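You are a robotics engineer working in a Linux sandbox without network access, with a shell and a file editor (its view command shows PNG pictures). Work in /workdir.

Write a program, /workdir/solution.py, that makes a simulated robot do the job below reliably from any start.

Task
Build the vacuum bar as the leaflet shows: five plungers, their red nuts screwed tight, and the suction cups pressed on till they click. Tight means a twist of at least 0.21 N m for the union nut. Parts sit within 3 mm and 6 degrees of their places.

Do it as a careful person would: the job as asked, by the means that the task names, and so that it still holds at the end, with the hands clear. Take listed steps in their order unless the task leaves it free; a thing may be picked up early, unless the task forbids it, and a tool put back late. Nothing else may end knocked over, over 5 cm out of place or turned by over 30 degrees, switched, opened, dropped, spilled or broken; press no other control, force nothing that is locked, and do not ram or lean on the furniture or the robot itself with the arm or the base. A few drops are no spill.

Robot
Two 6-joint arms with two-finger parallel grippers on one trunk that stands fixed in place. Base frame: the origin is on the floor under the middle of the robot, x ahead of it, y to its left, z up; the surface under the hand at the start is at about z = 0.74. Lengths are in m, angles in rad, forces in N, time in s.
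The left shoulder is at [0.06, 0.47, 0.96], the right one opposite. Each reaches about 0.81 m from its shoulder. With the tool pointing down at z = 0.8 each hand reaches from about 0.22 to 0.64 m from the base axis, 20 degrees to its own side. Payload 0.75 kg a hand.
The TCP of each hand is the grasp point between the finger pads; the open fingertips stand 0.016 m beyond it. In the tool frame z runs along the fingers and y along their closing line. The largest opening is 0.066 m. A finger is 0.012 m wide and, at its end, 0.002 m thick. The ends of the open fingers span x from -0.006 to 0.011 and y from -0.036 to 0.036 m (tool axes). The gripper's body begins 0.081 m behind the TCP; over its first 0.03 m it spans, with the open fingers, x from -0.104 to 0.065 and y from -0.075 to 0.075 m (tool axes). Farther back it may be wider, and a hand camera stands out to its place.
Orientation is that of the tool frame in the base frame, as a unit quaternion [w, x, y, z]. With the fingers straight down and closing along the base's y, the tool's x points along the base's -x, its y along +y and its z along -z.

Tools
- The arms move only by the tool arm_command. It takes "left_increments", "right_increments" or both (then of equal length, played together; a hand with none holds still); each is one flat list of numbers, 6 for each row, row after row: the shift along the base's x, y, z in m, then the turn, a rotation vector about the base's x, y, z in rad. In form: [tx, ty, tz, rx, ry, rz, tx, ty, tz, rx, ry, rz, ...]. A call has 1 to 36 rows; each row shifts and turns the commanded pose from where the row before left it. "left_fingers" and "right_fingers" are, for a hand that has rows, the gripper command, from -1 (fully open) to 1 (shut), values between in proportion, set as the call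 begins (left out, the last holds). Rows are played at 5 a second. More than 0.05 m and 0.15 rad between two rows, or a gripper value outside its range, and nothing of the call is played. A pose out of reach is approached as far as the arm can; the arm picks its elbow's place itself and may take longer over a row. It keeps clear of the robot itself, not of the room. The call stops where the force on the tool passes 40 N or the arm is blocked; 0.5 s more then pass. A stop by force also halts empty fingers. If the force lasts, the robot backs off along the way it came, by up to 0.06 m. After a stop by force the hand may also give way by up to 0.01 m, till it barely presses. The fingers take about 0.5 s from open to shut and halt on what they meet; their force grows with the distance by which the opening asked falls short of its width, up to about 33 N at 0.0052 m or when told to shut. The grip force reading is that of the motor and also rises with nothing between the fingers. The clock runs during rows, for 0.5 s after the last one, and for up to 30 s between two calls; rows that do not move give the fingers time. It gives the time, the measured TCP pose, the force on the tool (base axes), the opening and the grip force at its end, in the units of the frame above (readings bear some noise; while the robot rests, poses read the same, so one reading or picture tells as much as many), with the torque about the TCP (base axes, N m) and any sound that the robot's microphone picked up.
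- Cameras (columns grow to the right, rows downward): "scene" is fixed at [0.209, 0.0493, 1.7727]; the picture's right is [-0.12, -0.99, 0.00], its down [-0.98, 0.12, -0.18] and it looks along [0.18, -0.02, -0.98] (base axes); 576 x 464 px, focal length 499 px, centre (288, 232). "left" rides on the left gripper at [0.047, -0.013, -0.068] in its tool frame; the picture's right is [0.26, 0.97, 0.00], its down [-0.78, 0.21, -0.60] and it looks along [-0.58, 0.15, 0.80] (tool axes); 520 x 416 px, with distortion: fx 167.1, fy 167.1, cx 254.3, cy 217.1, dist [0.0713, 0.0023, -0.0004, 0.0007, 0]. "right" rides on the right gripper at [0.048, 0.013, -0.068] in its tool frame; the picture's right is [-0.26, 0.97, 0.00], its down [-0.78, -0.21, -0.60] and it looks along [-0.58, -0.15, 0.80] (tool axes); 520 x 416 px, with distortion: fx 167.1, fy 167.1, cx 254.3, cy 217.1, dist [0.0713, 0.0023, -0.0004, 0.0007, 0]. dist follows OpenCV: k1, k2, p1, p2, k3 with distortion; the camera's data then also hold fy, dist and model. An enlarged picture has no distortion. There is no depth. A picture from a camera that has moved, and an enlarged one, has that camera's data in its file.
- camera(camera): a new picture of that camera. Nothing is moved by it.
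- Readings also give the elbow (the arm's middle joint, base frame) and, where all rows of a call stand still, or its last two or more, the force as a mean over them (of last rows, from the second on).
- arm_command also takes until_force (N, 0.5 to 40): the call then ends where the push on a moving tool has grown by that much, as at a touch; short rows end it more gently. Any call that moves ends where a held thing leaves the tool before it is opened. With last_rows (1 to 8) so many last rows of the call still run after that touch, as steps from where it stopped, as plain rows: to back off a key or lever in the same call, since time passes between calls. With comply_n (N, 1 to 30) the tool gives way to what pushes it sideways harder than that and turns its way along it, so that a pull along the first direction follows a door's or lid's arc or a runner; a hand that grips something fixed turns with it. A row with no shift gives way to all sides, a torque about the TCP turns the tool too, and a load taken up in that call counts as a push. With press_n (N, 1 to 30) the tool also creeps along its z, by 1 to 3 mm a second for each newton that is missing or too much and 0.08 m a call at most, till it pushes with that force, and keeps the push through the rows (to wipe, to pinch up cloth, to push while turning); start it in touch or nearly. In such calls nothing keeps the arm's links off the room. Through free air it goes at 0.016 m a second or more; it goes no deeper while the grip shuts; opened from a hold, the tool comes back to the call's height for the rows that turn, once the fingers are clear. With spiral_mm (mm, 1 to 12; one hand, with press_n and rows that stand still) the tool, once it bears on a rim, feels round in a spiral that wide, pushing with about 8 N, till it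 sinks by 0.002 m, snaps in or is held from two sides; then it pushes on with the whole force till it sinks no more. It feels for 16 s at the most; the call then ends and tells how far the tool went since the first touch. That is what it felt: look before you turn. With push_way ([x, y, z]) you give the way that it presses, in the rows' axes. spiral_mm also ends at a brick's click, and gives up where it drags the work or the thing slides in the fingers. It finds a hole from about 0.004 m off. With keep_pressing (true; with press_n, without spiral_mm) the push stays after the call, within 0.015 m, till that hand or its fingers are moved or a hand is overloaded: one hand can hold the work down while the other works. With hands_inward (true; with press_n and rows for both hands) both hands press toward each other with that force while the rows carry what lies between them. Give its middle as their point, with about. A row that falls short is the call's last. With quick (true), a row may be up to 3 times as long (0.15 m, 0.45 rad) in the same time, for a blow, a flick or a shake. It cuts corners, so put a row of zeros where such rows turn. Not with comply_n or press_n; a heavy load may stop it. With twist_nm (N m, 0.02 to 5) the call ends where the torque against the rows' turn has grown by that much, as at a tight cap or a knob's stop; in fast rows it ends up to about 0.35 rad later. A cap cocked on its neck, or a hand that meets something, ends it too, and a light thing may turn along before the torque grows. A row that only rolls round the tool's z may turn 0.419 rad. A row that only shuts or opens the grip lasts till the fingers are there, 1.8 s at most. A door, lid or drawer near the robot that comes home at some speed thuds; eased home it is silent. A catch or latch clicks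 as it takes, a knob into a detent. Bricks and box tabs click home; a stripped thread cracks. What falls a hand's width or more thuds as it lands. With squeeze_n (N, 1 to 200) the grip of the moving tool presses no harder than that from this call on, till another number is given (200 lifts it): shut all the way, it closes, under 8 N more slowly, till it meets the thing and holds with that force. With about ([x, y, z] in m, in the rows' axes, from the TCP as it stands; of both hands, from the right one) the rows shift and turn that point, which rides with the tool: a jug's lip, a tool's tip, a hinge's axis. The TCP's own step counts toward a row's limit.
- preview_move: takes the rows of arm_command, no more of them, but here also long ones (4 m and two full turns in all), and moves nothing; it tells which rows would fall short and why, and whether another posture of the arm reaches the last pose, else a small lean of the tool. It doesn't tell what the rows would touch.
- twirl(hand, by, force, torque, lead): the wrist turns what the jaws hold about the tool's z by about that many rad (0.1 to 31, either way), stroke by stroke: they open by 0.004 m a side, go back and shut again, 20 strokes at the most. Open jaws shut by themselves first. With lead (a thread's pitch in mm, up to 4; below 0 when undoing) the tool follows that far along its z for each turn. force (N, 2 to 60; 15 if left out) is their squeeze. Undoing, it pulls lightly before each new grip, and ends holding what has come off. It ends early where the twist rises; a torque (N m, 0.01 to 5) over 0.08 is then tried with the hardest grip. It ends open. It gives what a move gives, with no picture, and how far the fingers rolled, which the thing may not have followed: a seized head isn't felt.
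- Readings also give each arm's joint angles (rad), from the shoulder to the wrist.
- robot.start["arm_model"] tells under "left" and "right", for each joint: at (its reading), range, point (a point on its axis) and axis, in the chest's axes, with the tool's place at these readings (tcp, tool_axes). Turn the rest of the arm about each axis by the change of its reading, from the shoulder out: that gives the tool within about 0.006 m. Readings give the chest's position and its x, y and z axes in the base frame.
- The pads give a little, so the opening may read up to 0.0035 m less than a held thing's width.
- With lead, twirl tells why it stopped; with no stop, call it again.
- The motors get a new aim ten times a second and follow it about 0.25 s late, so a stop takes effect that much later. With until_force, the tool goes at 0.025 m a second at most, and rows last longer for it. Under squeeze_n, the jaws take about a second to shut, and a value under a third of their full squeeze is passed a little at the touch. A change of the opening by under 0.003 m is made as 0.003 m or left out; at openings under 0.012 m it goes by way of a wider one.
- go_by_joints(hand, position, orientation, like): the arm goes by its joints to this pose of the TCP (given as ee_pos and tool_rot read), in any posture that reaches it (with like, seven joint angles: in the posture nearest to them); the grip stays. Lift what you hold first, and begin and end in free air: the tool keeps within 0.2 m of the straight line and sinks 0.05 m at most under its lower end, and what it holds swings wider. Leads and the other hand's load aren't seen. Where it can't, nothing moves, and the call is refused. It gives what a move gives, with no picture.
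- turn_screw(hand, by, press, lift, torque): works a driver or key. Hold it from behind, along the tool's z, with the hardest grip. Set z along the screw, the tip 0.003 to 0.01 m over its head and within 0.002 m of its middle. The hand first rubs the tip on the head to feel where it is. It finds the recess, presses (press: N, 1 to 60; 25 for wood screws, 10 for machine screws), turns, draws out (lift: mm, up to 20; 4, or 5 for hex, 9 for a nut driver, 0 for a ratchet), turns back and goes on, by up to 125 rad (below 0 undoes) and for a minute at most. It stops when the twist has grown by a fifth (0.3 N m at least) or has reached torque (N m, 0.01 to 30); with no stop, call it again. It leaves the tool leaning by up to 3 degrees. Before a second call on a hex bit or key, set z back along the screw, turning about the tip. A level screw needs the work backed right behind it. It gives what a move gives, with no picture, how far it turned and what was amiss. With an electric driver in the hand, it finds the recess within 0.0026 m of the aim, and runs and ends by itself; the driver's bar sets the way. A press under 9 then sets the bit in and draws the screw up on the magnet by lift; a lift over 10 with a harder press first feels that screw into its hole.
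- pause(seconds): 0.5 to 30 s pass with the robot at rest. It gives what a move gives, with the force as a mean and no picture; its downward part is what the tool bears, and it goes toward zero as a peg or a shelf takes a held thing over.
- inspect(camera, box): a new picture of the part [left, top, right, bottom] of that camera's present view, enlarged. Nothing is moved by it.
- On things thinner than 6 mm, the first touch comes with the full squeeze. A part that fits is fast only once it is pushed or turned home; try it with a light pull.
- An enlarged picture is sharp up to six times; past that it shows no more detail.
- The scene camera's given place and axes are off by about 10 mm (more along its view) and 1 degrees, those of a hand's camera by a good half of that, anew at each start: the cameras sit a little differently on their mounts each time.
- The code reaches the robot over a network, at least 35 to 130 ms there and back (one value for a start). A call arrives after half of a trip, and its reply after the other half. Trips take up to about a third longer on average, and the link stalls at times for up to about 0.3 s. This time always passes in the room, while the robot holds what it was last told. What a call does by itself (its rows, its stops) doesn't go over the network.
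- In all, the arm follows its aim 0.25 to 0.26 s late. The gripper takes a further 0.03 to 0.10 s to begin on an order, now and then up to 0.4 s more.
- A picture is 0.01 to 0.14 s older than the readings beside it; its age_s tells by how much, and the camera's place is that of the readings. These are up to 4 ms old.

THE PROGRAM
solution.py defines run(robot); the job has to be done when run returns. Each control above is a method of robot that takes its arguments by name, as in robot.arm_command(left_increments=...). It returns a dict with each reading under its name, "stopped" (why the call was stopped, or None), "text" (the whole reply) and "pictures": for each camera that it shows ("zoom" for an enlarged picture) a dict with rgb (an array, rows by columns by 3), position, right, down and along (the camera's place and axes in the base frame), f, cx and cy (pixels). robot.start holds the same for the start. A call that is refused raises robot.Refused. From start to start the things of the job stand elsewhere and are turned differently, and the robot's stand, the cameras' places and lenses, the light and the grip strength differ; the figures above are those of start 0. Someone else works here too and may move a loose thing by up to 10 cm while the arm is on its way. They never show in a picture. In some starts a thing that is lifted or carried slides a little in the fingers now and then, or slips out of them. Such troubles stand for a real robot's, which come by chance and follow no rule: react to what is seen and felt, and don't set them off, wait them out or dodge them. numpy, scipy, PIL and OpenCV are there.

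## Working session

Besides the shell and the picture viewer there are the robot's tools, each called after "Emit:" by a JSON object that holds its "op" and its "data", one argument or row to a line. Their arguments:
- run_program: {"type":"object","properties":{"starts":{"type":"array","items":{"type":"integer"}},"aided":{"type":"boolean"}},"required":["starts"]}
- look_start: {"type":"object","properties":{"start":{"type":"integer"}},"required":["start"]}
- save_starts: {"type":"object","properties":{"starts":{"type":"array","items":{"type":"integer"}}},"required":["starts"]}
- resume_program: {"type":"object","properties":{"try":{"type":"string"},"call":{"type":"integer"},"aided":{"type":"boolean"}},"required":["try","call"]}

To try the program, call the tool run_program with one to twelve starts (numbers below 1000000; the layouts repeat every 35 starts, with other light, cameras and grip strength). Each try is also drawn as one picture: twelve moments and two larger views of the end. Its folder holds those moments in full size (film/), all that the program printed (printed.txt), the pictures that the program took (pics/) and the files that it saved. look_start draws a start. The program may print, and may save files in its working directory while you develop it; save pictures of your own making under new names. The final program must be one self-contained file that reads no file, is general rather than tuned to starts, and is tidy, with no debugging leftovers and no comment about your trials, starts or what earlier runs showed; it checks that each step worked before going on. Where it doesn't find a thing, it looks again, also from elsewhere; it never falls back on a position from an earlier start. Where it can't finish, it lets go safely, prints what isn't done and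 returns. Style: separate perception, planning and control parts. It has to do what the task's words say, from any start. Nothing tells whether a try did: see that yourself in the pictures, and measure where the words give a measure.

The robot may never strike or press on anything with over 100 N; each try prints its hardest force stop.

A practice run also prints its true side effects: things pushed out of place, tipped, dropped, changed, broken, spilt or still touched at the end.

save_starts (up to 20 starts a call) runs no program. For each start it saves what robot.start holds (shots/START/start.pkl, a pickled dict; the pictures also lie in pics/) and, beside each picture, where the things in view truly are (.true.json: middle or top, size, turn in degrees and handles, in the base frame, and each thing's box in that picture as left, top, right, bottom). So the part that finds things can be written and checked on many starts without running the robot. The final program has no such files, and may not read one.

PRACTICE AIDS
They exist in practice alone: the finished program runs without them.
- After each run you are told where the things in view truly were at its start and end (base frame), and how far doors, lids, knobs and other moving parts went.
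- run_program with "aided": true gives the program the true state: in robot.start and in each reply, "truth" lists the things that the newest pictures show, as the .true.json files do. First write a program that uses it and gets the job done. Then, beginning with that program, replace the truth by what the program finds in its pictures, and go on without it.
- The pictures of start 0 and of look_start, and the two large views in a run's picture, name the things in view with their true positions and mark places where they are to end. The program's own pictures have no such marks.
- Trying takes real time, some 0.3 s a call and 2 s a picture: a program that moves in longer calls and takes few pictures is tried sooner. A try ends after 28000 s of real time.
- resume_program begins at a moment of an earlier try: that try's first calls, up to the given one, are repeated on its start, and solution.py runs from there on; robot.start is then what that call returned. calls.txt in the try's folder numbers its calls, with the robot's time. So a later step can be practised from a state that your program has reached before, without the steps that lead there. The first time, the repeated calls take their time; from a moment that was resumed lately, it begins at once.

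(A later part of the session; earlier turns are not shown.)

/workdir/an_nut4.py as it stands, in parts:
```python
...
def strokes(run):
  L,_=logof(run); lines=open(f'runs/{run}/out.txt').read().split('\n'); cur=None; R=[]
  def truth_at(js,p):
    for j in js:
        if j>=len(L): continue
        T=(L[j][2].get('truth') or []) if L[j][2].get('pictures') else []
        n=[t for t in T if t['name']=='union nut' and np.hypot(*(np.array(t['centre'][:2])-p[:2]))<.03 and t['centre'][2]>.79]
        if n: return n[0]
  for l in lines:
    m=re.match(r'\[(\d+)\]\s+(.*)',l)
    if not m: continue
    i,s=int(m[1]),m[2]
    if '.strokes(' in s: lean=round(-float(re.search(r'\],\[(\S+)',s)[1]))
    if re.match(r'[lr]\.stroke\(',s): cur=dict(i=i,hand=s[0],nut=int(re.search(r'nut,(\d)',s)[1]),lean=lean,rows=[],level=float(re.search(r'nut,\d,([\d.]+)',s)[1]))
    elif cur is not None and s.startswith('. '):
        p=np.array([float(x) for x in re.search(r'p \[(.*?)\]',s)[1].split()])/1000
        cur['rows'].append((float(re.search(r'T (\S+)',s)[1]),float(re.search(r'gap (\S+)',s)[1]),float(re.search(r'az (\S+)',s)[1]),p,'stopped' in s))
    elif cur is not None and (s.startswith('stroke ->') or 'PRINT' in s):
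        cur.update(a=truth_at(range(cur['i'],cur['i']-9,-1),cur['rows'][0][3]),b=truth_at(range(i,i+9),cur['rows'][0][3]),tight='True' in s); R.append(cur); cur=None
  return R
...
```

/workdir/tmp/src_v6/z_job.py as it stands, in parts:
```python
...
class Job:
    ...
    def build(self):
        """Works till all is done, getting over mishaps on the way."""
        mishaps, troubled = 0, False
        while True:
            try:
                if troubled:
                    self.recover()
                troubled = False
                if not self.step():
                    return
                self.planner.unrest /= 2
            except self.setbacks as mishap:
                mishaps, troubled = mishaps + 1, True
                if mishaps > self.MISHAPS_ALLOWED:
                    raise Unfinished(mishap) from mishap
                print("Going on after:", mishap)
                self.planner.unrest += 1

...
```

Emit:
{"op": "run_program", "data": {
  "starts": [35,36,37,38,39,40,44,48,50,52,53,54],
  "aided": true
}}

```text
start 35: the program ran to its end; ended at 1139 s after 817 calls; force stops 0; side effects: vb cup2 is still touched; picture: runs/020_start35/film.png
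truly, at the start (base frame, m): vacuum bar middle [0.444, 0.015, 0.773], turned -87.0 degrees; spring plunger middle [0.3, 0.062, 0.769], turned -174.0 degrees; spring plunger middle [0.621, 0.224, 0.769], turned -70.0 degrees; spring plunger middle [0.38, 0.322, 0.769], turned 131.0 degrees; spring plunger middle [0.669, 0.233, 0.769], turned 10.0 degrees; spring plunger middle [0.349, 0.18, 0.769], turned 105.0 degrees; union nut middle [0.28, 0.189, 0.747], turned 119.0 degrees; suction cup middle [0.535, -0.317, 0.752], turned 138.0 degrees; union nut middle [0.371, -0.33, 0.747], turned 79.0 degrees; suction cup middle [0.289, -0.184, 0.752], turned -104.0 degrees; union nut middle [0.34, -0.065, 0.747], turned 23.0 degrees; suction cup middle [0.574, -0.185, 0.752], turned 173.0 degrees; union nut middle [0.313, -0.236, 0.747], turned 9.0 degrees; suction cup middle [0.571, 0.03, 0.752], turned -174.0 degrees; union nut middle [0.276, -0.333, 0.747], turned -157.0 degrees; suction cup middle [0.551, -0.102, 0.752], turned 20.0 degrees
truly, at the end (base frame, m): vacuum bar middle [0.443, 0.018, 0.773], turned -88.0 degrees; spring plunger middle [0.449, -0.122, 0.819], turned -31.0 degrees; spring plunger middle [0.444, 0.018, 0.819], turned -91.0 degrees; spring plunger middle [0.438, 0.158, 0.819], turned 110.0 degrees; spring plunger middle [0.447, -0.052, 0.819], turned -38.0 degrees; spring plunger middle [0.441, 0.087, 0.819], turned 98.0 degrees; union nut middle [0.441, 0.088, 0.807], turned 107.0 degrees; suction cup middle [0.444, 0.018, 0.853], turned 132.0 degrees; union nut middle [0.443, 0.018, 0.807], turned -15.0 degrees; suction cup middle [0.447, -0.052, 0.853], turned -18.0 degrees; union nut middle [0.449, -0.122, 0.807], turned -23.0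 degrees; suction cup middle [0.352, -0.086, 0.91], turned -173.0 degrees; union nut middle [0.438, 0.158, 0.807], turned 70.0 degrees; suction cup middle [0.571, 0.03, 0.752], turned -174.0 degrees; union nut middle [0.446, -0.052, 0.807], turned -67.0 degrees; suction cup middle [0.551, -0.102, 0.752], turned 20.0 degrees
crash

start 36: the program ran to its end; ended at 533 s after 435 calls; force stops 0; side effects: none; picture: runs/020_start36/film.png
truly, at the start (base frame, m): vacuum bar middle [0.438, -0.072, 0.773], turned -90.0 degrees; spring plunger middle [0.362, 0.074, 0.769], turned 17.0 degrees; spring plunger middle [0.496, 0.149, 0.769], turned -79.0 degrees; spring plunger middle [0.358, 0.267, 0.769], turned -77.0 degrees; spring plunger middle [0.435, 0.144, 0.769], turned -29.0 degrees; spring plunger middle [0.263, 0.126, 0.769], turned -37.0 degrees; union nut middle [0.525, 0.081, 0.747], turned -108.0 degrees; suction cup middle [0.562, -0.093, 0.752], turned 68.0 degrees; union nut middle [0.331, -0.063, 0.747], turned -70.0 degrees; suction cup middle [0.344, -0.346, 0.752], turned -139.0 degrees; union nut middle [0.474, -0.365, 0.747], turned -95.0 degrees; suction cup middle [0.338, -0.132, 0.752], turned -128.0 degrees; union nut middle [0.546, -0.18, 0.747], turned -156.0 degrees; suction cup middle [0.271, -0.218, 0.752], turned 64.0 degrees; union nut middle [0.414, -0.338, 0.747], turned 103.0 degrees; suction cup middle [0.539, 0.002, 0.752], turned -91.0 degrees
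truly, at the end (base frame, m): vacuum bar middle [0.438, -0.072, 0.773], turned -90.0 degrees; spring plunger middle [0.438, -0.211, 0.819], turned -7.0 degrees; spring plunger middle [0.439, -0.072, 0.819], turned -133.0 degrees; spring plunger middle [0.438, 0.069, 0.819], turned -90.0 degrees; spring plunger middle [0.438, -0.002, 0.819], turned -14.0 degrees; spring plunger middle [0.272, 0.151, 0.748], turned -34.0 degrees; union nut middle [0.525, 0.081, 0.747], turned -108.0 degrees; suction cup middle [0.562, -0.093, 0.752], turned 68.0 degrees; union nut middle [0.331, -0.063, 0.747], turned -70.0 degrees; suction cup middle [0.344, -0.346, 0.752], turned -139.0 degrees; union nut middle [0.474, -0.365, 0.747], turned -95.0 degrees; suction cup middle [0.338, -0.132, 0.752], turned -128.0 degrees; union nut middle [0.546, -0.18, 0.747], turned -156.0 degrees; suction cup middle [0.271, -0.218, 0.752], turned 64.0 degrees; union nut middle [0.414, -0.338, 0.747], turned 103.0 degrees; suction cup middle [0.539, 0.002, 0.752], turned -91.0 degrees
Giving up: a plunger isn't to be seen
Not done: 1 plungers aren't in, 5 nuts aren't tight, 5 cups aren't on straight.
3 mishaps

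start 37: the program ran to its end; ended at 496 s after 447 calls; force stops 0; side effects: none; picture: runs/020_start37/film.png
truly, at the start (base frame, m): vacuum bar middle [0.515, -0.079, 0.773], turned -84.0 degrees; spring plunger middle [0.419, 0.011, 0.769], turned 26.0 degrees; spring plunger middle [0.424, -0.028, 0.769], turned -96.0 degrees; spring plunger middle [0.327, 0.128, 0.769], turned 114.0 degrees; spring plunger middle [0.602, 0.208, 0.769], turned 23.0 degrees; spring plunger middle [0.473, 0.265, 0.769], turned 65.0 degrees; union nut middle [0.416, 0.275, 0.747], turned -153.0 degrees; suction cup middle [0.366, -0.344, 0.752], turned 137.0 degrees; union nut middle [0.332, -0.25, 0.747], turned 54.0 degrees; suction cup middle [0.507, -0.401, 0.752], turned 141.0 degrees; union nut middle [0.27, -0.138, 0.747], turned 60.0 degrees; suction cup middle [0.271, -0.331, 0.752], turned 8.0 degrees; union nut middle [0.277, 0.032, 0.747], turned -25.0 degrees; suction cup middle [0.353, -0.115, 0.752], turned 30.0 degrees; union nut middle [0.653, -0.327, 0.747], turned -103.0 degrees; suction cup middle [0.303, -0.414, 0.752], turned -82.0 degrees
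truly, at the end (base frame, m): vacuum bar middle [0.515, -0.079, 0.773], turned -84.0 degrees; spring plunger middle [0.531, -0.218, 0.819], turned 6.0 degrees; spring plunger middle [0.532, -0.093, 0.794], turned -85.0 degrees; spring plunger middle [0.516, -0.079, 0.819], turned 94.0 degrees; spring plunger middle [0.508, -0.01, 0.819], turned -4.0 degrees; spring plunger middle [0.499, 0.06, 0.819], turned 40.0 degrees; union nut middle [0.416, 0.275, 0.747], turned -153.0 degrees; suction cup middle [0.366, -0.344, 0.752], turned 137.0 degrees; union nut middle [0.332, -0.25, 0.747], turned 54.0 degrees; suction cup middle [0.507, -0.401, 0.752], turned 141.0 degrees; union nut middle [0.27, -0.138, 0.747], turned 60.0 degrees; suction cup middle [0.271, -0.331, 0.752], turned 8.0 degrees; union nut middle [0.277, 0.032, 0.747], turned -25.0 degrees; suction cup middle [0.353, -0.115, 0.752], turned 30.0 degrees; union nut middle [0.653, -0.327, 0.747], turned -103.0 degrees; suction cup middle [0.303, -0.414, 0.752], turned -82.0 degrees
Giving up: a plunger isn't to be seen
Not done: 1 plungers aren't in, 5 nuts aren't tight, 5 cups aren't on straight.
3 mishaps

start 38: the program ran to its end; ended at 2192 s after 1519 calls; force stops 0; side effects: vb cup0 on the floor; picture: runs/020_start38/film.png
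truly, at the start (base frame, m): vacuum bar middle [0.548, 0.151, 0.773], turned 104.0 degrees; spring plunger middle [0.413, 0.305, 0.748], turned -13.0 degrees; spring plunger middle [0.451, 0.532, 0.769], turned 134.0 degrees; spring plunger middle [0.358, 0.225, 0.769], turned -55.0 degrees; spring plunger middle [0.62, 0.492, 0.769], turned -95.0 degrees; spring plunger middle [0.413, 0.368, 0.748], turned -146.0 degrees; union nut middle [0.407, 0.178, 0.747], turned -78.0 degrees; suction cup middle [0.537, -0.145, 0.752], turned -143.0 degrees; union nut middle [0.415, 0.112, 0.747], turned 58.0 degrees; suction cup middle [0.465, -0.124, 0.752], turned -109.0 degrees; union nut middle [0.307, -0.051, 0.747], turned -7.0 degrees; suction cup middle [0.393, -0.129, 0.752], turned -9.0 degrees; union nut middle [0.303, 0.084, 0.747], turned -134.0 degrees; suction cup middle [0.41, -0.03, 0.752], turned -171.0 degrees; union nut middle [0.306, 0.16, 0.747], turned 79.0 degrees; suction cup middle [0.31, -0.127, 0.752], turned 0.0 degrees
truly, at the end (base frame, m): vacuum bar middle [0.547, 0.153, 0.773], turned 102.0 degrees; spring plunger middle [0.562, 0.084, 0.819], turned 71.0 degrees; spring plunger middle [0.547, 0.153, 0.819], turned 83.0 degrees; spring plunger middle [0.533, 0.221, 0.819], turned -159.0 degrees; spring plunger middle [0.576, 0.016, 0.819], turned -154.0 degrees; union nut middle [0.533, 0.221, 0.807], turned 23.0 degrees; suction cup middle [0.513, -0.117, 0.013], turned 61.0 degrees; union nut middle [0.547, 0.153, 0.807], turned 52.0 degrees; suction cup middle [0.519, 0.29, 0.852], turned -35.0 degrees; union nut middle [0.562, 0.084, 0.807], turned -23.0 degrees; suction cup middle [0.547, 0.153, 0.852], turned 11.0 degrees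; union nut middle [0.518, 0.29, 0.807], turned -116.0 degrees; suction cup middle [0.562, 0.084, 0.852], turned -159.0 degrees; union nut middle [0.577, 0.016, 0.807], turned -5.0 degrees; suction cup middle [0.533, 0.221, 0.852], turned 41.0 degrees; plunger holder middle [0.4, 0.427, 0.748], turned -82.0 degrees
Giving up: a cup isn't to be seen
Not done: 0 plungers aren't in, 0 nuts aren't tight, 1 cups aren't on straight.
7 mishaps

start 39: the program ran to its end; ended at 482 s after 427 calls; force stops 0; side effects: vb plunger1 on the floor; picture: runs/020_start39/film.png
truly, at the start (base frame, m): vacuum bar middle [0.488, -0.022, 0.773], turned -90.0 degrees; spring plunger middle [0.406, -0.003, 0.769], turned 136.0 degrees; spring plunger middle [0.304, 0.105, 0.769], turned 0.0 degrees; spring plunger middle [0.318, 0.033, 0.769], turned -178.0 degrees; spring plunger middle [0.351, -0.075, 0.769], turned 41.0 degrees; spring plunger middle [0.608, 0.107, 0.769], turned 75.0 degrees; union nut middle [0.329, 0.328, 0.747], turned 59.0 degrees; suction cup middle [0.601, -0.16, 0.752], turned 6.0 degrees; union nut middle [0.618, 0.028, 0.747], turned 32.0 degrees; suction cup middle [0.309, -0.255, 0.752], turned 72.0 degrees; union nut middle [0.595, -0.108, 0.747], turned -80.0 degrees; suction cup middle [0.551, -0.244, 0.752], turned -144.0 degrees; union nut middle [0.386, 0.123, 0.747], turned -48.0 degrees; suction cup middle [0.305, -0.193, 0.752], turned -157.0 degrees; union nut middle [0.37, -0.129, 0.747], turned -101.0 degrees; suction cup middle [0.465, -0.321, 0.752], turned 169.0 degrees
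truly, at the end (base frame, m): vacuum bar middle [0.488, -0.022, 0.773], turned -90.0 degrees; spring plunger middle [0.488, 0.048, 0.819], turned 154.0 degrees; spring plunger middle [0.488, -0.092, 0.819], turned 159.0 degrees; spring plunger middle [0.297, -0.037, 0.748], turned 57.0 degrees; spring plunger middle [0.488, -0.022, 0.819], turned 60.0 degrees; union nut middle [0.329, 0.328, 0.747], turned 59.0 degrees; suction cup middle [0.601, -0.16, 0.752], turned 6.0 degrees; union nut middle [0.618, 0.028, 0.747], turned 32.0 degrees; suction cup middle [0.309, -0.255, 0.752], turned 72.0 degrees; union nut middle [0.595, -0.108, 0.747], turned -80.0 degrees; suction cup middle [0.551, -0.244, 0.752], turned -144.0 degrees; union nut middle [0.386, 0.123, 0.747], turned -48.0 degrees; suction cup middle [0.305, -0.193, 0.752], turned -157.0 degrees; union nut middle [0.37, -0.129, 0.747], turned -101.0 degrees; suction cup middle [0.465, -0.321, 0.752], turned 169.0 degrees; plunger holder middle [0.468, 0.253, 0.748], turned -90.0 degrees
Giving up: a plunger isn't to be seen
Not done: 2 plungers aren't in, 5 nuts aren't tight, 5 cups aren't on straight.
4 mishaps

start 40: the program ran to its end; ended at 1843 s after 1274 calls; force stops 0; side effects: none; picture: runs/020_start40/film.png
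truly, at the start (base frame, m): vacuum bar middle [0.499, 0.082, 0.773], turned -91.0 degrees; spring plunger middle [0.324, 0.203, 0.769], turned 14.0 degrees; spring plunger middle [0.644, 0.182, 0.769], turned 132.0 degrees; spring plunger middle [0.54, 0.401, 0.769], turned -173.0 degrees; spring plunger middle [0.675, 0.247, 0.769], turned -128.0 degrees; spring plunger middle [0.581, -0.03, 0.769], turned -58.0 degrees; union nut middle [0.637, 0.122, 0.747], turned -172.0 degrees; suction cup middle [0.313, 0.031, 0.752], turned 6.0 degrees; union nut middle [0.412, 0.097, 0.747], turned -85.0 degrees; suction cup middle [0.564, -0.172, 0.752], turned -104.0 degrees; union nut middle [0.433, -0.161, 0.747], turned -64.0 degrees; suction cup middle [0.628, -0.141, 0.752], turned -10.0 degrees; union nut middle [0.404, 0.219, 0.747], turned -146.0 degrees; suction cup middle [0.545, -0.243, 0.752], turned -27.0 degrees; union nut middle [0.638, -0.071, 0.747], turned -73.0 degrees; suction cup middle [0.599, -0.232, 0.752], turned -12.0 degrees
truly, at the end (base frame, m): vacuum bar middle [0.495, 0.086, 0.773], turned -91.0 degrees; spring plunger middle [0.497, 0.156, 0.819], turned -22.0 degrees; spring plunger middle [0.494, 0.016, 0.819], turned 113.0 degrees; spring plunger middle [0.498, 0.227, 0.819], turned 170.0 degrees; spring plunger middle [0.495, 0.087, 0.819], turned -152.0 degrees; spring plunger middle [0.492, -0.054, 0.819], turned -38.0 degrees; union nut middle [0.495, 0.086, 0.807], turned 26.0 degrees; suction cup middle [0.498, 0.227, 0.853], turned 41.0 degrees; union nut middle [0.498, 0.226, 0.807], turned -111.0 degrees; suction cup middle [0.494, 0.016, 0.852], turned -123.0 degrees; union nut middle [0.492, -0.054, 0.807], turned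 -122.0 degrees; suction cup middle [0.497, 0.156, 0.853], turned 96.0 degrees; union nut middle [0.497, 0.156, 0.807], turned 148.0 degrees; suction cup middle [0.492, -0.053, 0.853], turned -21.0 degrees; union nut middle [0.494, 0.016, 0.807], turned -154.0 degrees; suction cup middle [0.529, -0.034, 0.752], turned 4.0 degrees
Giving up: a cup isn't to be seen
Not done: 0 plungers aren't in, 0 nuts aren't tight, 1 cups aren't on straight.
8 mishaps

start 44: the program ran to its end; ended at 421 s after 348 calls; force stops 0; side effects: none; picture: runs/020_start44/film.png
truly, at the start (base frame, m): vacuum bar middle [0.529, 0.101, 0.773], turned 103.0 degrees; spring plunger middle [0.624, 0.384, 0.769], turned 72.0 degrees; spring plunger middle [0.36, -0.036, 0.769], turned -135.0 degrees; spring plunger middle [0.383, 0.452, 0.769], turned -130.0 degrees; spring plunger middle [0.393, 0.285, 0.769], turned -178.0 degrees; spring plunger middle [0.53, 0.414, 0.769], turned 153.0 degrees; union nut middle [0.384, 0.239, 0.747], turned -145.0 degrees; suction cup middle [0.572, -0.155, 0.752], turned 8.0 degrees; union nut middle [0.326, 0.431, 0.747], turned -30.0 degrees; suction cup middle [0.308, 0.026, 0.752], turned -131.0 degrees; union nut middle [0.31, 0.261, 0.747], turned -72.0 degrees; suction cup middle [0.336, -0.129, 0.752], turned -14.0 degrees; union nut middle [0.332, 0.159, 0.747], turned -12.0 degrees; suction cup middle [0.323, -0.219, 0.752], turned 139.0 degrees; union nut middle [0.499, -0.151, 0.747], turned 160.0 degrees; suction cup middle [0.521, -0.223, 0.752], turned -53.0 degrees
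truly, at the end (base frame, m): vacuum bar middle [0.529, 0.101, 0.773], turned 103.0 degrees; spring plunger middle [0.544, 0.032, 0.819], turned 72.0 degrees; spring plunger middle [0.559, -0.036, 0.819], turned 176.0 degrees; spring plunger middle [0.514, 0.169, 0.819], turned 130.0 degrees; spring plunger middle [0.498, 0.238, 0.819], turned -168.0 degrees; spring plunger middle [0.562, 0.235, 0.748], turned -179.0 degrees; union nut middle [0.384, 0.239, 0.747], turned -145.0 degrees; suction cup middle [0.572, -0.155, 0.752], turned 8.0 degrees; union nut middle [0.326, 0.431, 0.747], turned -30.0 degrees; suction cup middle [0.308, 0.026, 0.752], turned -131.0 degrees; union nut middle [0.31, 0.261, 0.747], turned -72.0 degrees; suction cup middle [0.336, -0.129, 0.752], turned -14.0 degrees; union nut middle [0.332, 0.159, 0.747], turned -12.0 degrees; suction cup middle [0.323, -0.219, 0.752], turned 139.0 degrees; union nut middle [0.499, -0.151, 0.747], turned 160.0 degrees; suction cup middle [0.521, -0.223, 0.752], turned -53.0 degrees
crash

start 48: the program ran to its end; ended at 457 s after 396 calls; force stops 0; side effects: none; picture: runs/020_start48/film.png
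truly, at the start (base frame, m): vacuum bar middle [0.515, 0.118, 0.773], turned -90.0 degrees; spring plunger middle [0.501, 0.342, 0.769], turned -104.0 degrees; spring plunger middle [0.331, 0.169, 0.769], turned -73.0 degrees; spring plunger middle [0.423, 0.315, 0.769], turned 85.0 degrees; spring plunger middle [0.344, 0.47, 0.769], turned -149.0 degrees; spring plunger middle [0.412, 0.465, 0.769], turned 17.0 degrees; union nut middle [0.386, 0.175, 0.747], turned 103.0 degrees; suction cup middle [0.436, 0.176, 0.752], turned 168.0 degrees; union nut middle [0.352, 0.269, 0.747], turned 14.0 degrees; suction cup middle [0.696, -0.194, 0.752], turned -118.0 degrees; union nut middle [0.605, 0.208, 0.747], turned 5.0 degrees; suction cup middle [0.614, 0.113, 0.752], turned -41.0 degrees; union nut middle [0.506, -0.11, 0.747], turned -30.0 degrees; suction cup middle [0.33, -0.024, 0.752], turned 11.0 degrees; union nut middle [0.656, -0.124, 0.747], turned 171.0 degrees; suction cup middle [0.404, -0.089, 0.752], turned 34.0 degrees
truly, at the end (base frame, m): vacuum bar middle [0.515, 0.118, 0.773], turned -90.0 degrees; spring plunger middle [0.576, 0.053, 0.748], turned 58.0 degrees; spring plunger middle [0.516, 0.258, 0.819], turned -63.0 degrees; spring plunger middle [0.515, 0.048, 0.819], turned 15.0 degrees; spring plunger middle [0.542, 0.362, 0.748], turned -83.0 degrees; spring plunger middle [0.515, 0.118, 0.819], turned -58.0 degrees; union nut middle [0.386, 0.175, 0.747], turned 103.0 degrees; suction cup middle [0.436, 0.176, 0.752], turned 168.0 degrees; union nut middle [0.352, 0.269, 0.747], turned 14.0 degrees; suction cup middle [0.696, -0.194, 0.752], turned -118.0 degrees; union nut middle [0.605, 0.208, 0.747], turned 5.0 degrees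; suction cup middle [0.298, -0.081, 0.752], turned -92.0 degrees; union nut middle [0.506, -0.11, 0.747], turned -30.0 degrees; suction cup middle [0.33, -0.024, 0.752], turned 11.0 degrees; union nut middle [0.656, -0.124, 0.747], turned 171.0 degrees; suction cup middle [0.404, -0.089, 0.752], turned 34.0 degrees
crash

start 50: the program ran to its end; ended at 782 s after 568 calls; force stops 0; side effects: none; picture: runs/020_start50/film.png
truly, at the start (base frame, m): vacuum bar middle [0.463, 0.019, 0.773], turned -90.0 degrees; spring plunger middle [0.324, 0.167, 0.769], turned 166.0 degrees; spring plunger middle [0.549, 0.09, 0.769], turned 4.0 degrees; spring plunger middle [0.374, 0.006, 0.769], turned -36.0 degrees; spring plunger middle [0.302, 0.259, 0.769], turned 12.0 degrees; spring plunger middle [0.664, 0.158, 0.769], turned 83.0 degrees; union nut middle [0.315, 0.006, 0.747], turned -172.0 degrees; suction cup middle [0.498, -0.298, 0.752], turned -114.0 degrees; union nut middle [0.579, -0.209, 0.747], turned 62.0 degrees; suction cup middle [0.303, -0.114, 0.752], turned 30.0 degrees; union nut middle [0.366, -0.222, 0.747], turned 120.0 degrees; suction cup middle [0.416, -0.306, 0.752], turned 53.0 degrees; union nut middle [0.371, 0.122, 0.747], turned 99.0 degrees; suction cup middle [0.637, -0.187, 0.752], turned 165.0 degrees; union nut middle [0.554, 0.021, 0.747], turned -30.0 degrees; suction cup middle [0.69, -0.315, 0.752], turned -134.0 degrees
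truly, at the end (base frame, m): vacuum bar middle [0.46, 0.016, 0.773], turned -90.0 degrees; spring plunger middle [0.461, -0.054, 0.819], turned -18.0 degrees; spring plunger middle [0.461, 0.015, 0.819], turned -5.0 degrees; spring plunger middle [0.462, -0.124, 0.819], turned -55.0 degrees; spring plunger middle [0.46, 0.155, 0.819], turned 28.0 degrees; spring plunger middle [0.46, 0.085, 0.819], turned 35.0 degrees; union nut middle [0.459, 0.156, 0.807], turned -171.0 degrees; suction cup middle [0.498, -0.298, 0.752], turned -114.0 degrees; union nut middle [0.461, -0.124, 0.807], turned 52.0 degrees; suction cup middle [0.303, -0.114, 0.752], turned 30.0 degrees; union nut middle [0.461, -0.054, 0.807], turned 35.0 degrees; suction cup middle [0.416, -0.306, 0.752], turned 53.0 degrees; union nut middle [0.46, 0.086, 0.807], turned -162.0 degrees; suction cup middle [0.637, -0.187, 0.752], turned 165.0 degrees; union nut middle [0.501, -0.011, 0.754], turned 17.0 degrees; suction cup middle [0.69, -0.315, 0.752], turned -134.0 degrees
crash

start 52: the program ran to its end; ended at 1207 s after 847 calls; force stops 0; side effects: none; picture: runs/020_start52/film.png
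truly, at the start (base frame, m): vacuum bar middle [0.438, -0.072, 0.773], turned -90.0 degrees; spring plunger middle [0.282, -0.032, 0.769], turned -137.0 degrees; spring plunger middle [0.57, -0.05, 0.769], turned 178.0 degrees; spring plunger middle [0.309, 0.272, 0.769], turned 168.0 degrees; spring plunger middle [0.418, 0.143, 0.769], turned -121.0 degrees; spring plunger middle [0.619, 0.076, 0.769], turned -16.0 degrees; union nut middle [0.257, -0.235, 0.747], turned -78.0 degrees; suction cup middle [0.386, -0.349, 0.752], turned -43.0 degrees; union nut middle [0.245, -0.128, 0.747], turned 101.0 degrees; suction cup middle [0.343, -0.099, 0.752], turned -159.0 degrees; union nut middle [0.335, 0.103, 0.747], turned 90.0 degrees; suction cup middle [0.518, -0.013, 0.752], turned -80.0 degrees; union nut middle [0.601, -0.169, 0.747], turned 8.0 degrees; suction cup middle [0.532, -0.256, 0.752], turned -167.0 degrees; union nut middle [0.585, -0.352, 0.747], turned 100.0 degrees; suction cup middle [0.358, -0.154, 0.752], turned 162.0 degrees
truly, at the end (base frame, m): vacuum bar middle [0.434, -0.075, 0.773], turned -90.0 degrees; spring plunger middle [0.434, -0.215, 0.819], turned 14.0 degrees; spring plunger middle [0.434, -0.145, 0.819], turned -158.0 degrees; spring plunger middle [0.435, 0.065, 0.819], turned 157.0 degrees; spring plunger middle [0.435, -0.006, 0.819], turned -122.0 degrees; spring plunger middle [0.435, -0.075, 0.819], turned -37.0 degrees; union nut middle [0.434, -0.215, 0.807], turned -120.0 degrees; suction cup middle [0.434, -0.146, 0.853], turned -28.0 degrees; union nut middle [0.434, -0.145, 0.807], turned 54.0 degrees; suction cup middle [0.435, -0.006, 0.852], turned -142.0 degrees; union nut middle [0.435, 0.065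, 0.807], turned 88.0 degrees; suction cup middle [0.435, 0.065, 0.853], turned -28.0 degrees; union nut middle [0.435, -0.005, 0.807], turned 8.0 degrees; suction cup middle [0.434, -0.215, 0.852], turned -158.0 degrees; union nut middle [0.434, -0.075, 0.807], turned 119.0 degrees; suction cup middle [0.435, -0.075, 0.853], turned 54.0 degrees
Done: all plungers are in, their nuts tight and their cups on.
5 mishaps

start 53: the program ran to its end; ended at 387 s after 352 calls; force stops 0; side effects: none; picture: runs/020_start53/film.png
truly, at the start (base frame, m): vacuum bar middle [0.44, 0.01, 0.773], turned -90.0 degrees; spring plunger middle [0.333, 0.181, 0.769], turned 44.0 degrees; spring plunger middle [0.312, 0.134, 0.769], turned 158.0 degrees; spring plunger middle [0.332, 0.364, 0.769], turned -20.0 degrees; spring plunger middle [0.595, 0.228, 0.769], turned 148.0 degrees; spring plunger middle [0.556, 0.159, 0.769], turned -32.0 degrees; union nut middle [0.343, 0.072, 0.747], turned -165.0 degrees; suction cup middle [0.35, 0.01, 0.752], turned 152.0 degrees; union nut middle [0.34, 0.236, 0.747], turned -2.0 degrees; suction cup middle [0.299, -0.2, 0.752], turned -67.0 degrees; union nut middle [0.541, 0.018, 0.747], turned 156.0 degrees; suction cup middle [0.568, -0.093, 0.752], turned -64.0 degrees; union nut middle [0.35, -0.136, 0.747], turned 77.0 degrees; suction cup middle [0.475, -0.281, 0.752], turned -94.0 degrees; union nut middle [0.543, 0.098, 0.747], turned -172.0 degrees; suction cup middle [0.271, -0.273, 0.752], turned 57.0 degrees
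truly, at the end (base frame, m): vacuum bar middle [0.44, 0.01, 0.773], turned -90.0 degrees; spring plunger middle [0.441, 0.08, 0.819], turned 49.0 degrees; spring plunger middle [0.402, 0.029, 0.748], turned 136.0 degrees; spring plunger middle [0.442, 0.151, 0.819], turned -35.0 degrees; spring plunger middle [0.44, -0.06, 0.819], turned 118.0 degrees; spring plunger middle [0.441, 0.01, 0.819], turned -39.0 degrees; union nut middle [0.343, 0.072, 0.747], turned -165.0 degrees; suction cup middle [0.35, 0.01, 0.752], turned 152.0 degrees; union nut middle [0.34, 0.236, 0.747], turned -2.0 degrees; suction cup middle [0.299, -0.2, 0.752], turned -67.0 degrees; union nut middle [0.541, 0.018, 0.747], turned 156.0 degrees; suction cup middle [0.568, -0.093, 0.752], turned -64.0 degrees; union nut middle [0.35, -0.136, 0.747], turned 77.0 degrees; suction cup middle [0.475, -0.281, 0.752], turned -94.0 degrees; union nut middle [0.543, 0.098, 0.747], turned -172.0 degrees; suction cup middle [0.271, -0.273, 0.752], turned 57.0 degrees
crash

start 54: the program ran to its end; ended at 1610 s after 1108 calls; force stops 10, the hardest at 64 N; side effects: none; picture: runs/020_start54/film.png
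truly, at the start (base frame, m): vacuum bar middle [0.542, 0.133, 0.773], turned -97.0 degrees; spring plunger middle [0.352, 0.084, 0.769], turned -46.0 degrees; spring plunger middle [0.293, 0.25, 0.769], turned 0.0 degrees; spring plunger middle [0.334, 0.479, 0.769], turned 71.0 degrees; spring plunger middle [0.38, 0.328, 0.769], turned 85.0 degrees; spring plunger middle [0.647, 0.297, 0.769], turned -134.0 degrees; union nut middle [0.281, 0.117, 0.747], turned 89.0 degrees; suction cup middle [0.407, -0.17, 0.752], turned -154.0 degrees; union nut middle [0.324, 0.298, 0.747], turned 144.0 degrees; suction cup middle [0.327, 0.032, 0.752], turned 142.0 degrees; union nut middle [0.407, 0.145, 0.747], turned -175.0 degrees; suction cup middle [0.31, -0.085, 0.752], turned 109.0 degrees; union nut middle [0.428, 0.271, 0.747], turned 85.0 degrees; suction cup middle [0.317, -0.215, 0.752], turned -22.0 degrees; union nut middle [0.364, -0.072, 0.747], turned 64.0 degrees; suction cup middle [0.55, -0.11, 0.752], turned 80.0 degrees
truly, at the end (base frame, m): vacuum bar middle [0.539, 0.134, 0.773], turned -98.0 degrees; spring plunger middle [0.52, -0.005, 0.819], turned -57.0 degrees; spring plunger middle [0.558, 0.273, 0.819], turned 19.0 degrees; spring plunger middle [0.549, 0.204, 0.819], turned 125.0 degrees; spring plunger middle [0.529, 0.065, 0.819], turned -145.0 degrees; union nut middle [0.539, 0.134, 0.807], turned 39.0 degrees; suction cup middle [0.558, 0.273, 0.853], turned -88.0 degrees; union nut middle [0.557, 0.273, 0.807], turned 133.0 degrees; suction cup middle [0.548, 0.203, 0.853], turned -108.0 degrees; union nut middle [0.53, 0.065, 0.807], turned -154.0 degrees; suction cup middle [0.529, 0.065, 0.853], turned 137.0 degrees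; union nut middle [0.548, 0.204, 0.807], turned 29.0 degrees; suction cup middle [0.538, 0.134, 0.852], turned -56.0 degrees; union nut middle [0.52, -0.004, 0.807], turned 110.0 degrees; suction cup middle [0.52, -0.005, 0.853], turned 110.0 degrees; plunger holder middle [0.471, 0.404, 0.748], turned -90.0 degrees
Done: all plungers are in, their nuts tight and their cups on.
16 mishaps
```

```bash
cd /workdir; grep -H "PRINT\|DROPPING\|CRASH" runs/020_start*/out.txt | sed 's#runs/020_start##; s#/out.txt##; s/Going on after: //; s/PRINT //; s/  */ /g' | grep -v "(test" | cut -c1-125
```

```text
35:[139] DROPPING plunger [304.4 62.1 926.0]
35:[208] DROPPING plunger [267.2 43.5 875.4]
35:[396] DROPPING nut [421.3 -106.6 921.1]
35:[690] DROPPING cup [575.5 -185.9 911.7]
35:[715] a cup isn't where it was
35:[793] DROPPING cup [450.4 -119.4 915.2]
35:[812] the right hand has no room for the cup
35:[813] the right hand has no room for the cup
35:[814] the right hand has no room for the cup
35:[815] the right hand has no room for the cup
35:[816] the right hand has no room for the cup
35:[817] the right hand has no room for the cup
35:[817] CRASH Traceback (most recent call last):
35:[817] crash
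36:[135] DROPPING plunger [264.5 126.7 821.8]
36:[431] Giving up: a plunger isn't to be seen
36:[435] Not done: 1 plungers aren't in, 5 nuts aren't tight, 5 cups aren't on straight.
37:[142] DROPPING plunger [530.4 -148.6 947.4]
37:[443] Giving up: a plunger isn't to be seen
37:[447] Not done: 1 plungers aren't in, 5 nuts aren't tight, 5 cups aren't on straight.
38:[107] DROPPING plunger [381.6 42.5 909.6]
38:[135] DROPPING plunger [382.6 42.2 904.8]
38:[739] DROPPING nut [409.9 175.5 902.6]
38:[848] lost sight of the socket
38:[936] DROPPING cup [561.6 -39.2 922.1]
38:[1517] Giving up: a cup isn't to be seen
38:[1519] Not done: 0 plungers aren't in, 0 nuts aren't tight, 1 cups aren't on straight.
39:[145] DROPPING plunger [300.2 101.4 946.1]
39:[285] the right arm stopped: stopped in row 5 (right hand): the held thing left the tool; the commanded pose is now the me
39:[423] Giving up: a plunger isn't to be seen
39:[427] Not done: 2 plungers aren't in, 5 nuts aren't tight, 5 cups aren't on straight.
40:[95] DROPPING plunger [500.9 222.5 919.1]
40:[355] DROPPING nut [405.6 221.2 788.6]
40:[440] the left arm stopped: stopped in row 6 (left hand): the held thing left the tool; the commanded pose is now the meas
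40:[756] a cup wouldn't go on
40:[758] DROPPING cup [308.4 -45.7 776.2]
40:[783] DROPPING cup [525.5 -31.6 920.1]
40:[1272] Giving up: a cup isn't to be seen
40:[1274] Not done: 0 plungers aren't in, 0 nuts aren't tight, 1 cups aren't on straight.
44:[209] DROPPING plunger [565.1 286.3 949.2]
44:[316] no plunger can be brought to a free socket
44:[324] no plunger can be brought to a free socket
44:[330] no plunger can be brought to a free socket
44:[336] no plunger can be brought to a free socket
44:[342] no plunger can be brought to a free socket
44:[348] no plunger can be brought to a free socket
44:[348] CRASH Traceback (most recent call last):
44:[348] crash
48:[184] DROPPING plunger [513.2 -26.5 909.4]
48:[297] DROPPING plunger [501.4 315.2 964.7]
48:[338] no plunger can be brought to a free socket
48:[351] no plunger can be brought to a free socket
48:[362] no plunger can be brought to a free socket
48:[373] no plunger can be brought to a free socket
48:[385] no plunger can be brought to a free socket
48:[396] no plunger can be brought to a free socket
48:[396] CRASH Traceback (most recent call last):
48:[396] crash
50:[75] DROPPING nut [503.8 -6.9 912.1]
50:[116] DROPPING plunger [424.2 100.8 950.4]
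50:[247] DROPPING nut [578.4 -210.4 882.2]
50:[538] no nut can be brought to a free socket
50:[544] no nut can be brought to a free socket
50:[550] no nut can be brought to a free socket
50:[556] no nut can be brought to a free socket
50:[562] no nut can be brought to a free socket
50:[568] no nut can be brought to a free socket
50:[568] CRASH Traceback (most recent call last):
50:[568] crash
52:[68] DROPPING cup [512.5 -10.9 912.3]
52:[150] DROPPING plunger [276.1 -29.2 849.5]
52:[473] DROPPING nut [258.5 -120.2 913.3]
52:[682] DROPPING cup [516.3 -202.1 912.1]
52:[847] Done: all plungers are in, their nuts tight and their cups on.
53:[132] DROPPING plunger [427.8 -51.2 952.1]
53:[320] no plunger can be brought to a free socket
53:[328] no plunger can be brought to a free socket
53:[334] no plunger can be brought to a free socket
53:[340] no plunger can be brought to a free socket
53:[346] no plunger can be brought to a free socket
53:[352] no plunger can be brought to a free socket
53:[352] CRASH Traceback (most recent call last):
53:[352] crash
54:[125] DROPPING plunger [463.3 258.9 955.7]
54:[199] the left arm stopped: stopped in row 3 (left hand): the force on the tool passed its limit at 43 N (the readings are
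54:[213] the left arm stopped: stopped in row 3 (left hand): the force on the tool passed its limit at 50 N (the readings are
54:[227] the left arm stopped: stopped in row 3 (left hand): the force on the tool passed its limit at 53 N (the readings are
54:[242] the left arm stopped: stopped in row 3 (left hand): the force on the tool passed its limit at 64 N (the readings are
54:[257] the left arm stopped: stopped in row 3 (left hand): the force on the tool passed its limit at 53 N (the readings are
54:[271] the left arm stopped: stopped in row 3 (left hand): the force on the tool passed its limit at 50 N (the readings are
54:[285] the left arm stopped: stopped in row 3 (left hand): the force on the tool passed its limit at 51 N (the readings are
54:[299] the left arm stopped: stopped in row 3 (left hand): the force on the tool passed its limit at 51 N (the readings are
54:[315] the left arm stopped: stopped in row 3 (left hand): the force on the tool passed its limit at 52 N (the readings are
54:[331] the left arm stopped: stopped in row 3 (left hand): the force on the tool passed its limit at 52 N (the readings are
54:[394] DROPPING nut [399.0 -50.9 905.2]
54:[562] DROPPING nut [404.5 143.2 905.2]
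54:[840] the left arm stopped: stopped in row 5 (left hand): the held thing left the tool; the commanded pose is now the meas
54:[1018] DROPPING cup [391.9 1.3 790.1]
54:[1108] Done: all plungers are in, their nuts tight and their cups on.
```

```bash
cd /workdir && for s in 35 44 48 50 53; do echo == $s; tail -4 runs/020_start$s/out.txt | cut -c1-160; done; cat src/f_detect.py; sed -n 1,70p src/b_view.py
```

```text
== 35
                                                                  ^^^^^^^^^^^^^^^^^^^^^^^^^^^
RuntimeError: stuck

[817] PRINT crash
== 44
                                                                  ^^^^^^^^^^^^^^^^^^^^^^^^^^^
RuntimeError: stuck

[348] PRINT crash
== 48
                                                                  ^^^^^^^^^^^^^^^^^^^^^^^^^^^
RuntimeError: stuck

[396] PRINT crash
== 50
                                                                  ^^^^^^^^^^^^^^^^^^^^^^^^^^^
RuntimeError: stuck

[568] PRINT crash
== 53
                                                                  ^^^^^^^^^^^^^^^^^^^^^^^^^^^
RuntimeError: stuck

[352] PRINT crash
# ======================================================================
# Perception: finding things by their colours
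# ======================================================================

TABLE_COLOUR = np.array([112.0, 137.0, 117.0])
BAR_TABS = np.array([[along, side, 8] for along in (-151, 151) for side in (-33, 33)]) * MM


def white_balance(view):
    """Gains that give the table, as this camera sees it, its usual colour."""
    r, g, b = np.moveaxis(view.smooth, -1, 0)
    greenish = (g > 1.04 * r) & (g > 1.02 * b) & (g * g > 1.25 * r * b) & (g > 50)
    return TABLE_COLOUR / np.median(view.smooth[greenish], 0) if greenish.mean() > 0.02 else np.ones(3)


class Colours:
    """Masks of the colours that matter in a picture."""

    def __init__(self, rgb):
        r, g, b = np.moveaxis(rgb + 4, -1, 0).astype(np.float32)
        self.red = (r > 1.8 * g) & (r > 1.8 * b) & (g < 1.4 * b) & (r > 40)
        self.blue = (b > 2.1 * r) & (b > 1.35 * g) & (b > 50)
        self.orange = (r > 1.4 * g) & (g > 1.7 * b) & (r > 60)
        self.table = (g > 1.11 * r) & (g < 1.5 * r) & (g > 1.06 * b) & (g < 1.35 * b) & (g > 50)
        self.grey = (np.max([r, g, b], 0) < 1.17 * np.min([r, g, b], 0)) & (g > 70) & ~self.table
        self.yellow = (np.minimum(r, g) - b) / (g + 20)
        self.brass = (r < 1.42 * g) & (r > 0.93 * g) & (self.yellow > 0.13)

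    def brass_specks(self, width):
        """Patches of brass that are narrower than `width` pixels."""
        by_orange = cv2.dilate(cv2.erode(np.uint8(self.orange), np.ones((3, 3))), np.ones((9, 9))) > 0
        speck = cv2.morphologyEx(self.yellow, cv2.MORPH_TOPHAT, disc(int(width) // 2))
        return self.brass & ~by_orange & (speck > 0.13)


def on_level(camera, rays, z):
    """Where rays of a camera meet a level plane; those that miss it end far away."""
    rays = rays @ camera.R.T
    return camera.p + rays * (camera.p[2] - z) / np.maximum(-rays[..., 2:], 1e-3)


def spots(view, camera, mask, z, narrowest, widest):
    """The middles of the blobs that, taken to be at height z, have a fitting width."""
    found = []
    for contour in cv2.findContours(mask.astype(np.uint8), cv2.RETR_LIST, cv2.CHAIN_APPROX_NONE)[0]:
        if cv2.contourArea(contour, oriented=True) > 0:
            continue
        corners = contour + np.array([[-0.5, 0], [0.5, 0], [0, -0.5], [0, 0.5]])
        rays = view.ray(cv2.convexHull(corners.reshape(-1, 2).astype(np.float32))[:, 0])
        facing = axes_of(unit(rays.mean(0)), X)
        flat = rays @ facing
        middle, sides, _ = cv2.minAreaRect((flat[:, 1:] / flat[:, :1]).astype(np.float32))
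        point = on_level(camera, facing @ np.r_[1, middle], z)
        distance = length(point - camera.p)
        if narrowest < max(sides) * distance < widest and distance < 0.6:
            found.append(point)
    return found


def share_in(view, camera, mask, points):
    """The share of some points (on the last axis but one) that fall on a mask."""
    seen = camera.into(points)
    pixels = view.project(seen)
    columns, rows = np.moveaxis(np.clip(np.round(pixels), 0, view.size - 1).astype(int), -1, 0)
    return np.mean(mask[rows, columns] & view.contains(pixels, 0) & (seen[..., 2] > 0.01), -1)


def find_leads(view, camera, table_z):
    """Where there seem to be parts on the table: (shape, a point in it)."""
    colours, ring = view.colours, circle(16) * 32 * MM
    brass = colours.brass_specks(view.f * 18 * MM / (camera.p[2] - table_z))
    leads = []
    for shape, mask, widths in ((NUT, colours.red, (20, 62)), (CUP, colours.blue, (20, 68)), (PLUNGER, brass, (4, 16))):
        for point in spots(view, camera, mask, table_z + shape.spot, *np.multiply(widths, MM)):
            if share_in(view, camera, colours.table, point * [1, 1, 0] + table_z * UP + ring) > 0.2:
                leads.append((shape, point))
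    return leads


def find_bar(view, camera, levels):
    """Finds the bar roughly, by its orange feet and grey top, on a table at any of some levels.

    Returns (x, y, yaw, level), or None if it doesn't show.
    """
    colours = view.colours
    tabs = (BAR_TABS[:, None] + np.array([[0, 0, 0], [9, 0, 0], [-9, 0, 0], [0, 7, 0], [0, -7, 0]]) * MM)
    top = np.array([[x, y, BAR_TOP / MM] for x in range(-170, 171, 17) for y in (-14, 14)]) * MM
    yaws = np.arange(0, 360, 1.0) * DEG
    turns = np.array([about_z(yaw) for yaw in yaws])
    best = 0.8, None
    oranges = [spot for level in levels for spot in spots(view, camera, colours.orange, level + 8 * MM, 0.015, 0.045)]
    for spot, tab in itertools.product(oranges, BAR_TABS[:2]):
        middles = spot - turns @ tab
        feet, band = (np.einsum("nij,pj->npi", turns, points.reshape(-1, 3)) + middles[:, None]
                      for points in (tabs, top))
        score = (share_in(view, camera, colours.orange, feet) + share_in(view, camera, colours.grey, band)
                 - 3 * share_in(view, camera, colours.table, band))
        score = np.convolve(np.r_[score[-1], score, score[0]], [0.25, 0.5, 0.25], "valid")
        if score.max() > best[0]:
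            x, y, level = middles[score.argmax()]
            best = score.max(), np.array([x, y, yaws[score.argmax()] % np.pi, level])
    return best[1]


def resting(shape, camera, point, table_z, poses):
    """The bodies, one for each (axis, level) pose, whose coloured spot a camera would see at a point."""
    ray = unit(camera.into(point))
    return [Body(shape, on_level(camera, ray, table_z + level + shape.spot * axis[2]) - shape.spot * axis, axis)
            for axis, level in poses]


# ======================================================================
# Perception: pictures and edges
# ======================================================================

class View:
    """One picture with its camera. Pixel coordinates are array indices."""

    def __init__(self, picture, gains=1.0):
        self.rgb, self.gains = np.asarray(picture["rgb"], np.uint8), gains
        self.size = np.array(self.rgb.shape[1::-1])
        self.f = float(picture["f"])
        self.centre = np.array([picture["cx"], picture["cy"]], float) - 0.5
        self.dist = np.asarray(picture.get("dist", np.zeros(5)), float)
        axes = np.array([picture["right"], picture["down"], picture["along"]]).T
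        self.read_pose = Pose(picture["position"], Rotation.from_matrix(axes).as_matrix())
        self.smooth = cv2.GaussianBlur(self.rgb.astype(np.float32), (0, 0), 0.9)
        self.tone = 2 * np.sqrt(100 * (self.smooth + 8))  # evens out edges in light and shade

    def colours(self):
        return Colours(self.smooth * self.gains)

    def project(self, points):
        """Pixels of points that are given in the camera's frame."""
        points = np.asarray(points, float)
        xy = points[..., :2] / np.maximum(points[..., 2:], 1e-4)
        if self.dist.any():
            k1, k2, p1, p2 = self.dist[:4]
            x, y = xy[..., :1], xy[..., 1:]
            r2 = np.minimum(x * x + y * y, 9.0)
            skew = [2 * p1 * x * y + p2 * (r2 + 2 * x * x), p1 * (r2 + 2 * y * y) + 2 * p2 * x * y]
            xy = xy * (1 + k1 * r2 + k2 * r2 * r2) + np.concatenate(skew, -1)
        return xy * self.f + self.centre

    def ray(self, pixels):
        """Unit rays through pixels, in the camera's frame."""
        xy = (np.asarray(pixels, float) - self.centre) / self.f
        if self.dist.any():
            xy = cv2.undistortPoints(xy.reshape(-1, 1, 2), np.eye(3), self.dist).reshape(xy.shape)
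        return unit(np.concatenate([xy, np.ones_like(xy[..., :1])], -1))

    def contains(self, pixels, margin=2):
        return np.all((pixels >= margin) & (pixels <= self.size - 1 - margin), axis=-1)

    @staticmethod
    def sample(image, pixels):
        grid = np.asarray(pixels, np.float32)
        grid = grid.reshape(len(grid), -1, 2)
        values = cv2.remap(image, grid, None, cv2.INTER_LINEAR, borderMode=cv2.BORDER_REPLICATE)
        return values.reshape(np.shape(pixels)[:-1] + image.shape[2:])

    def edges(self, pixels, normals, reach, rising=False):
        """Offset along each normal to the nearest clear edge, and that edge's strength."""
        steps = np.arange(-reach - 1.0, reach + 1.01, 0.5)
        colours = self.sample(self.tone, pixels[:, None] + steps[:, None] * normals[:, None])
        change = colours[:, 2:] - colours[:, :-2]
        slope = np.maximum(change.sum(-1), 0) / 3 ** 0.5 if rising else np.linalg.norm(change, axis=-1)
        before, here, after = slope[:, :-2], slope[:, 1:-1], slope[:, 2:]
        peaks = (here >= before) & (here > after)
        merit = peaks * np.sqrt(here) * np.exp(-(steps[2:-2] / reach) ** 2)
        best = np.arange(len(pixels)), merit.argmax(1)
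        bend = np.minimum(before[best] - 2 * here[best] + after[best], -1e-6)
        offset = steps[2:-2][best[1]] + 0.25 * np.clip((before[best] - after[best]) / bend, -1, 1)
        return offset, here[best] * peaks[best]


def robust_weights(residuals, scale):
    return 1 / (1 + (residuals / scale) ** 2) ** 2
```

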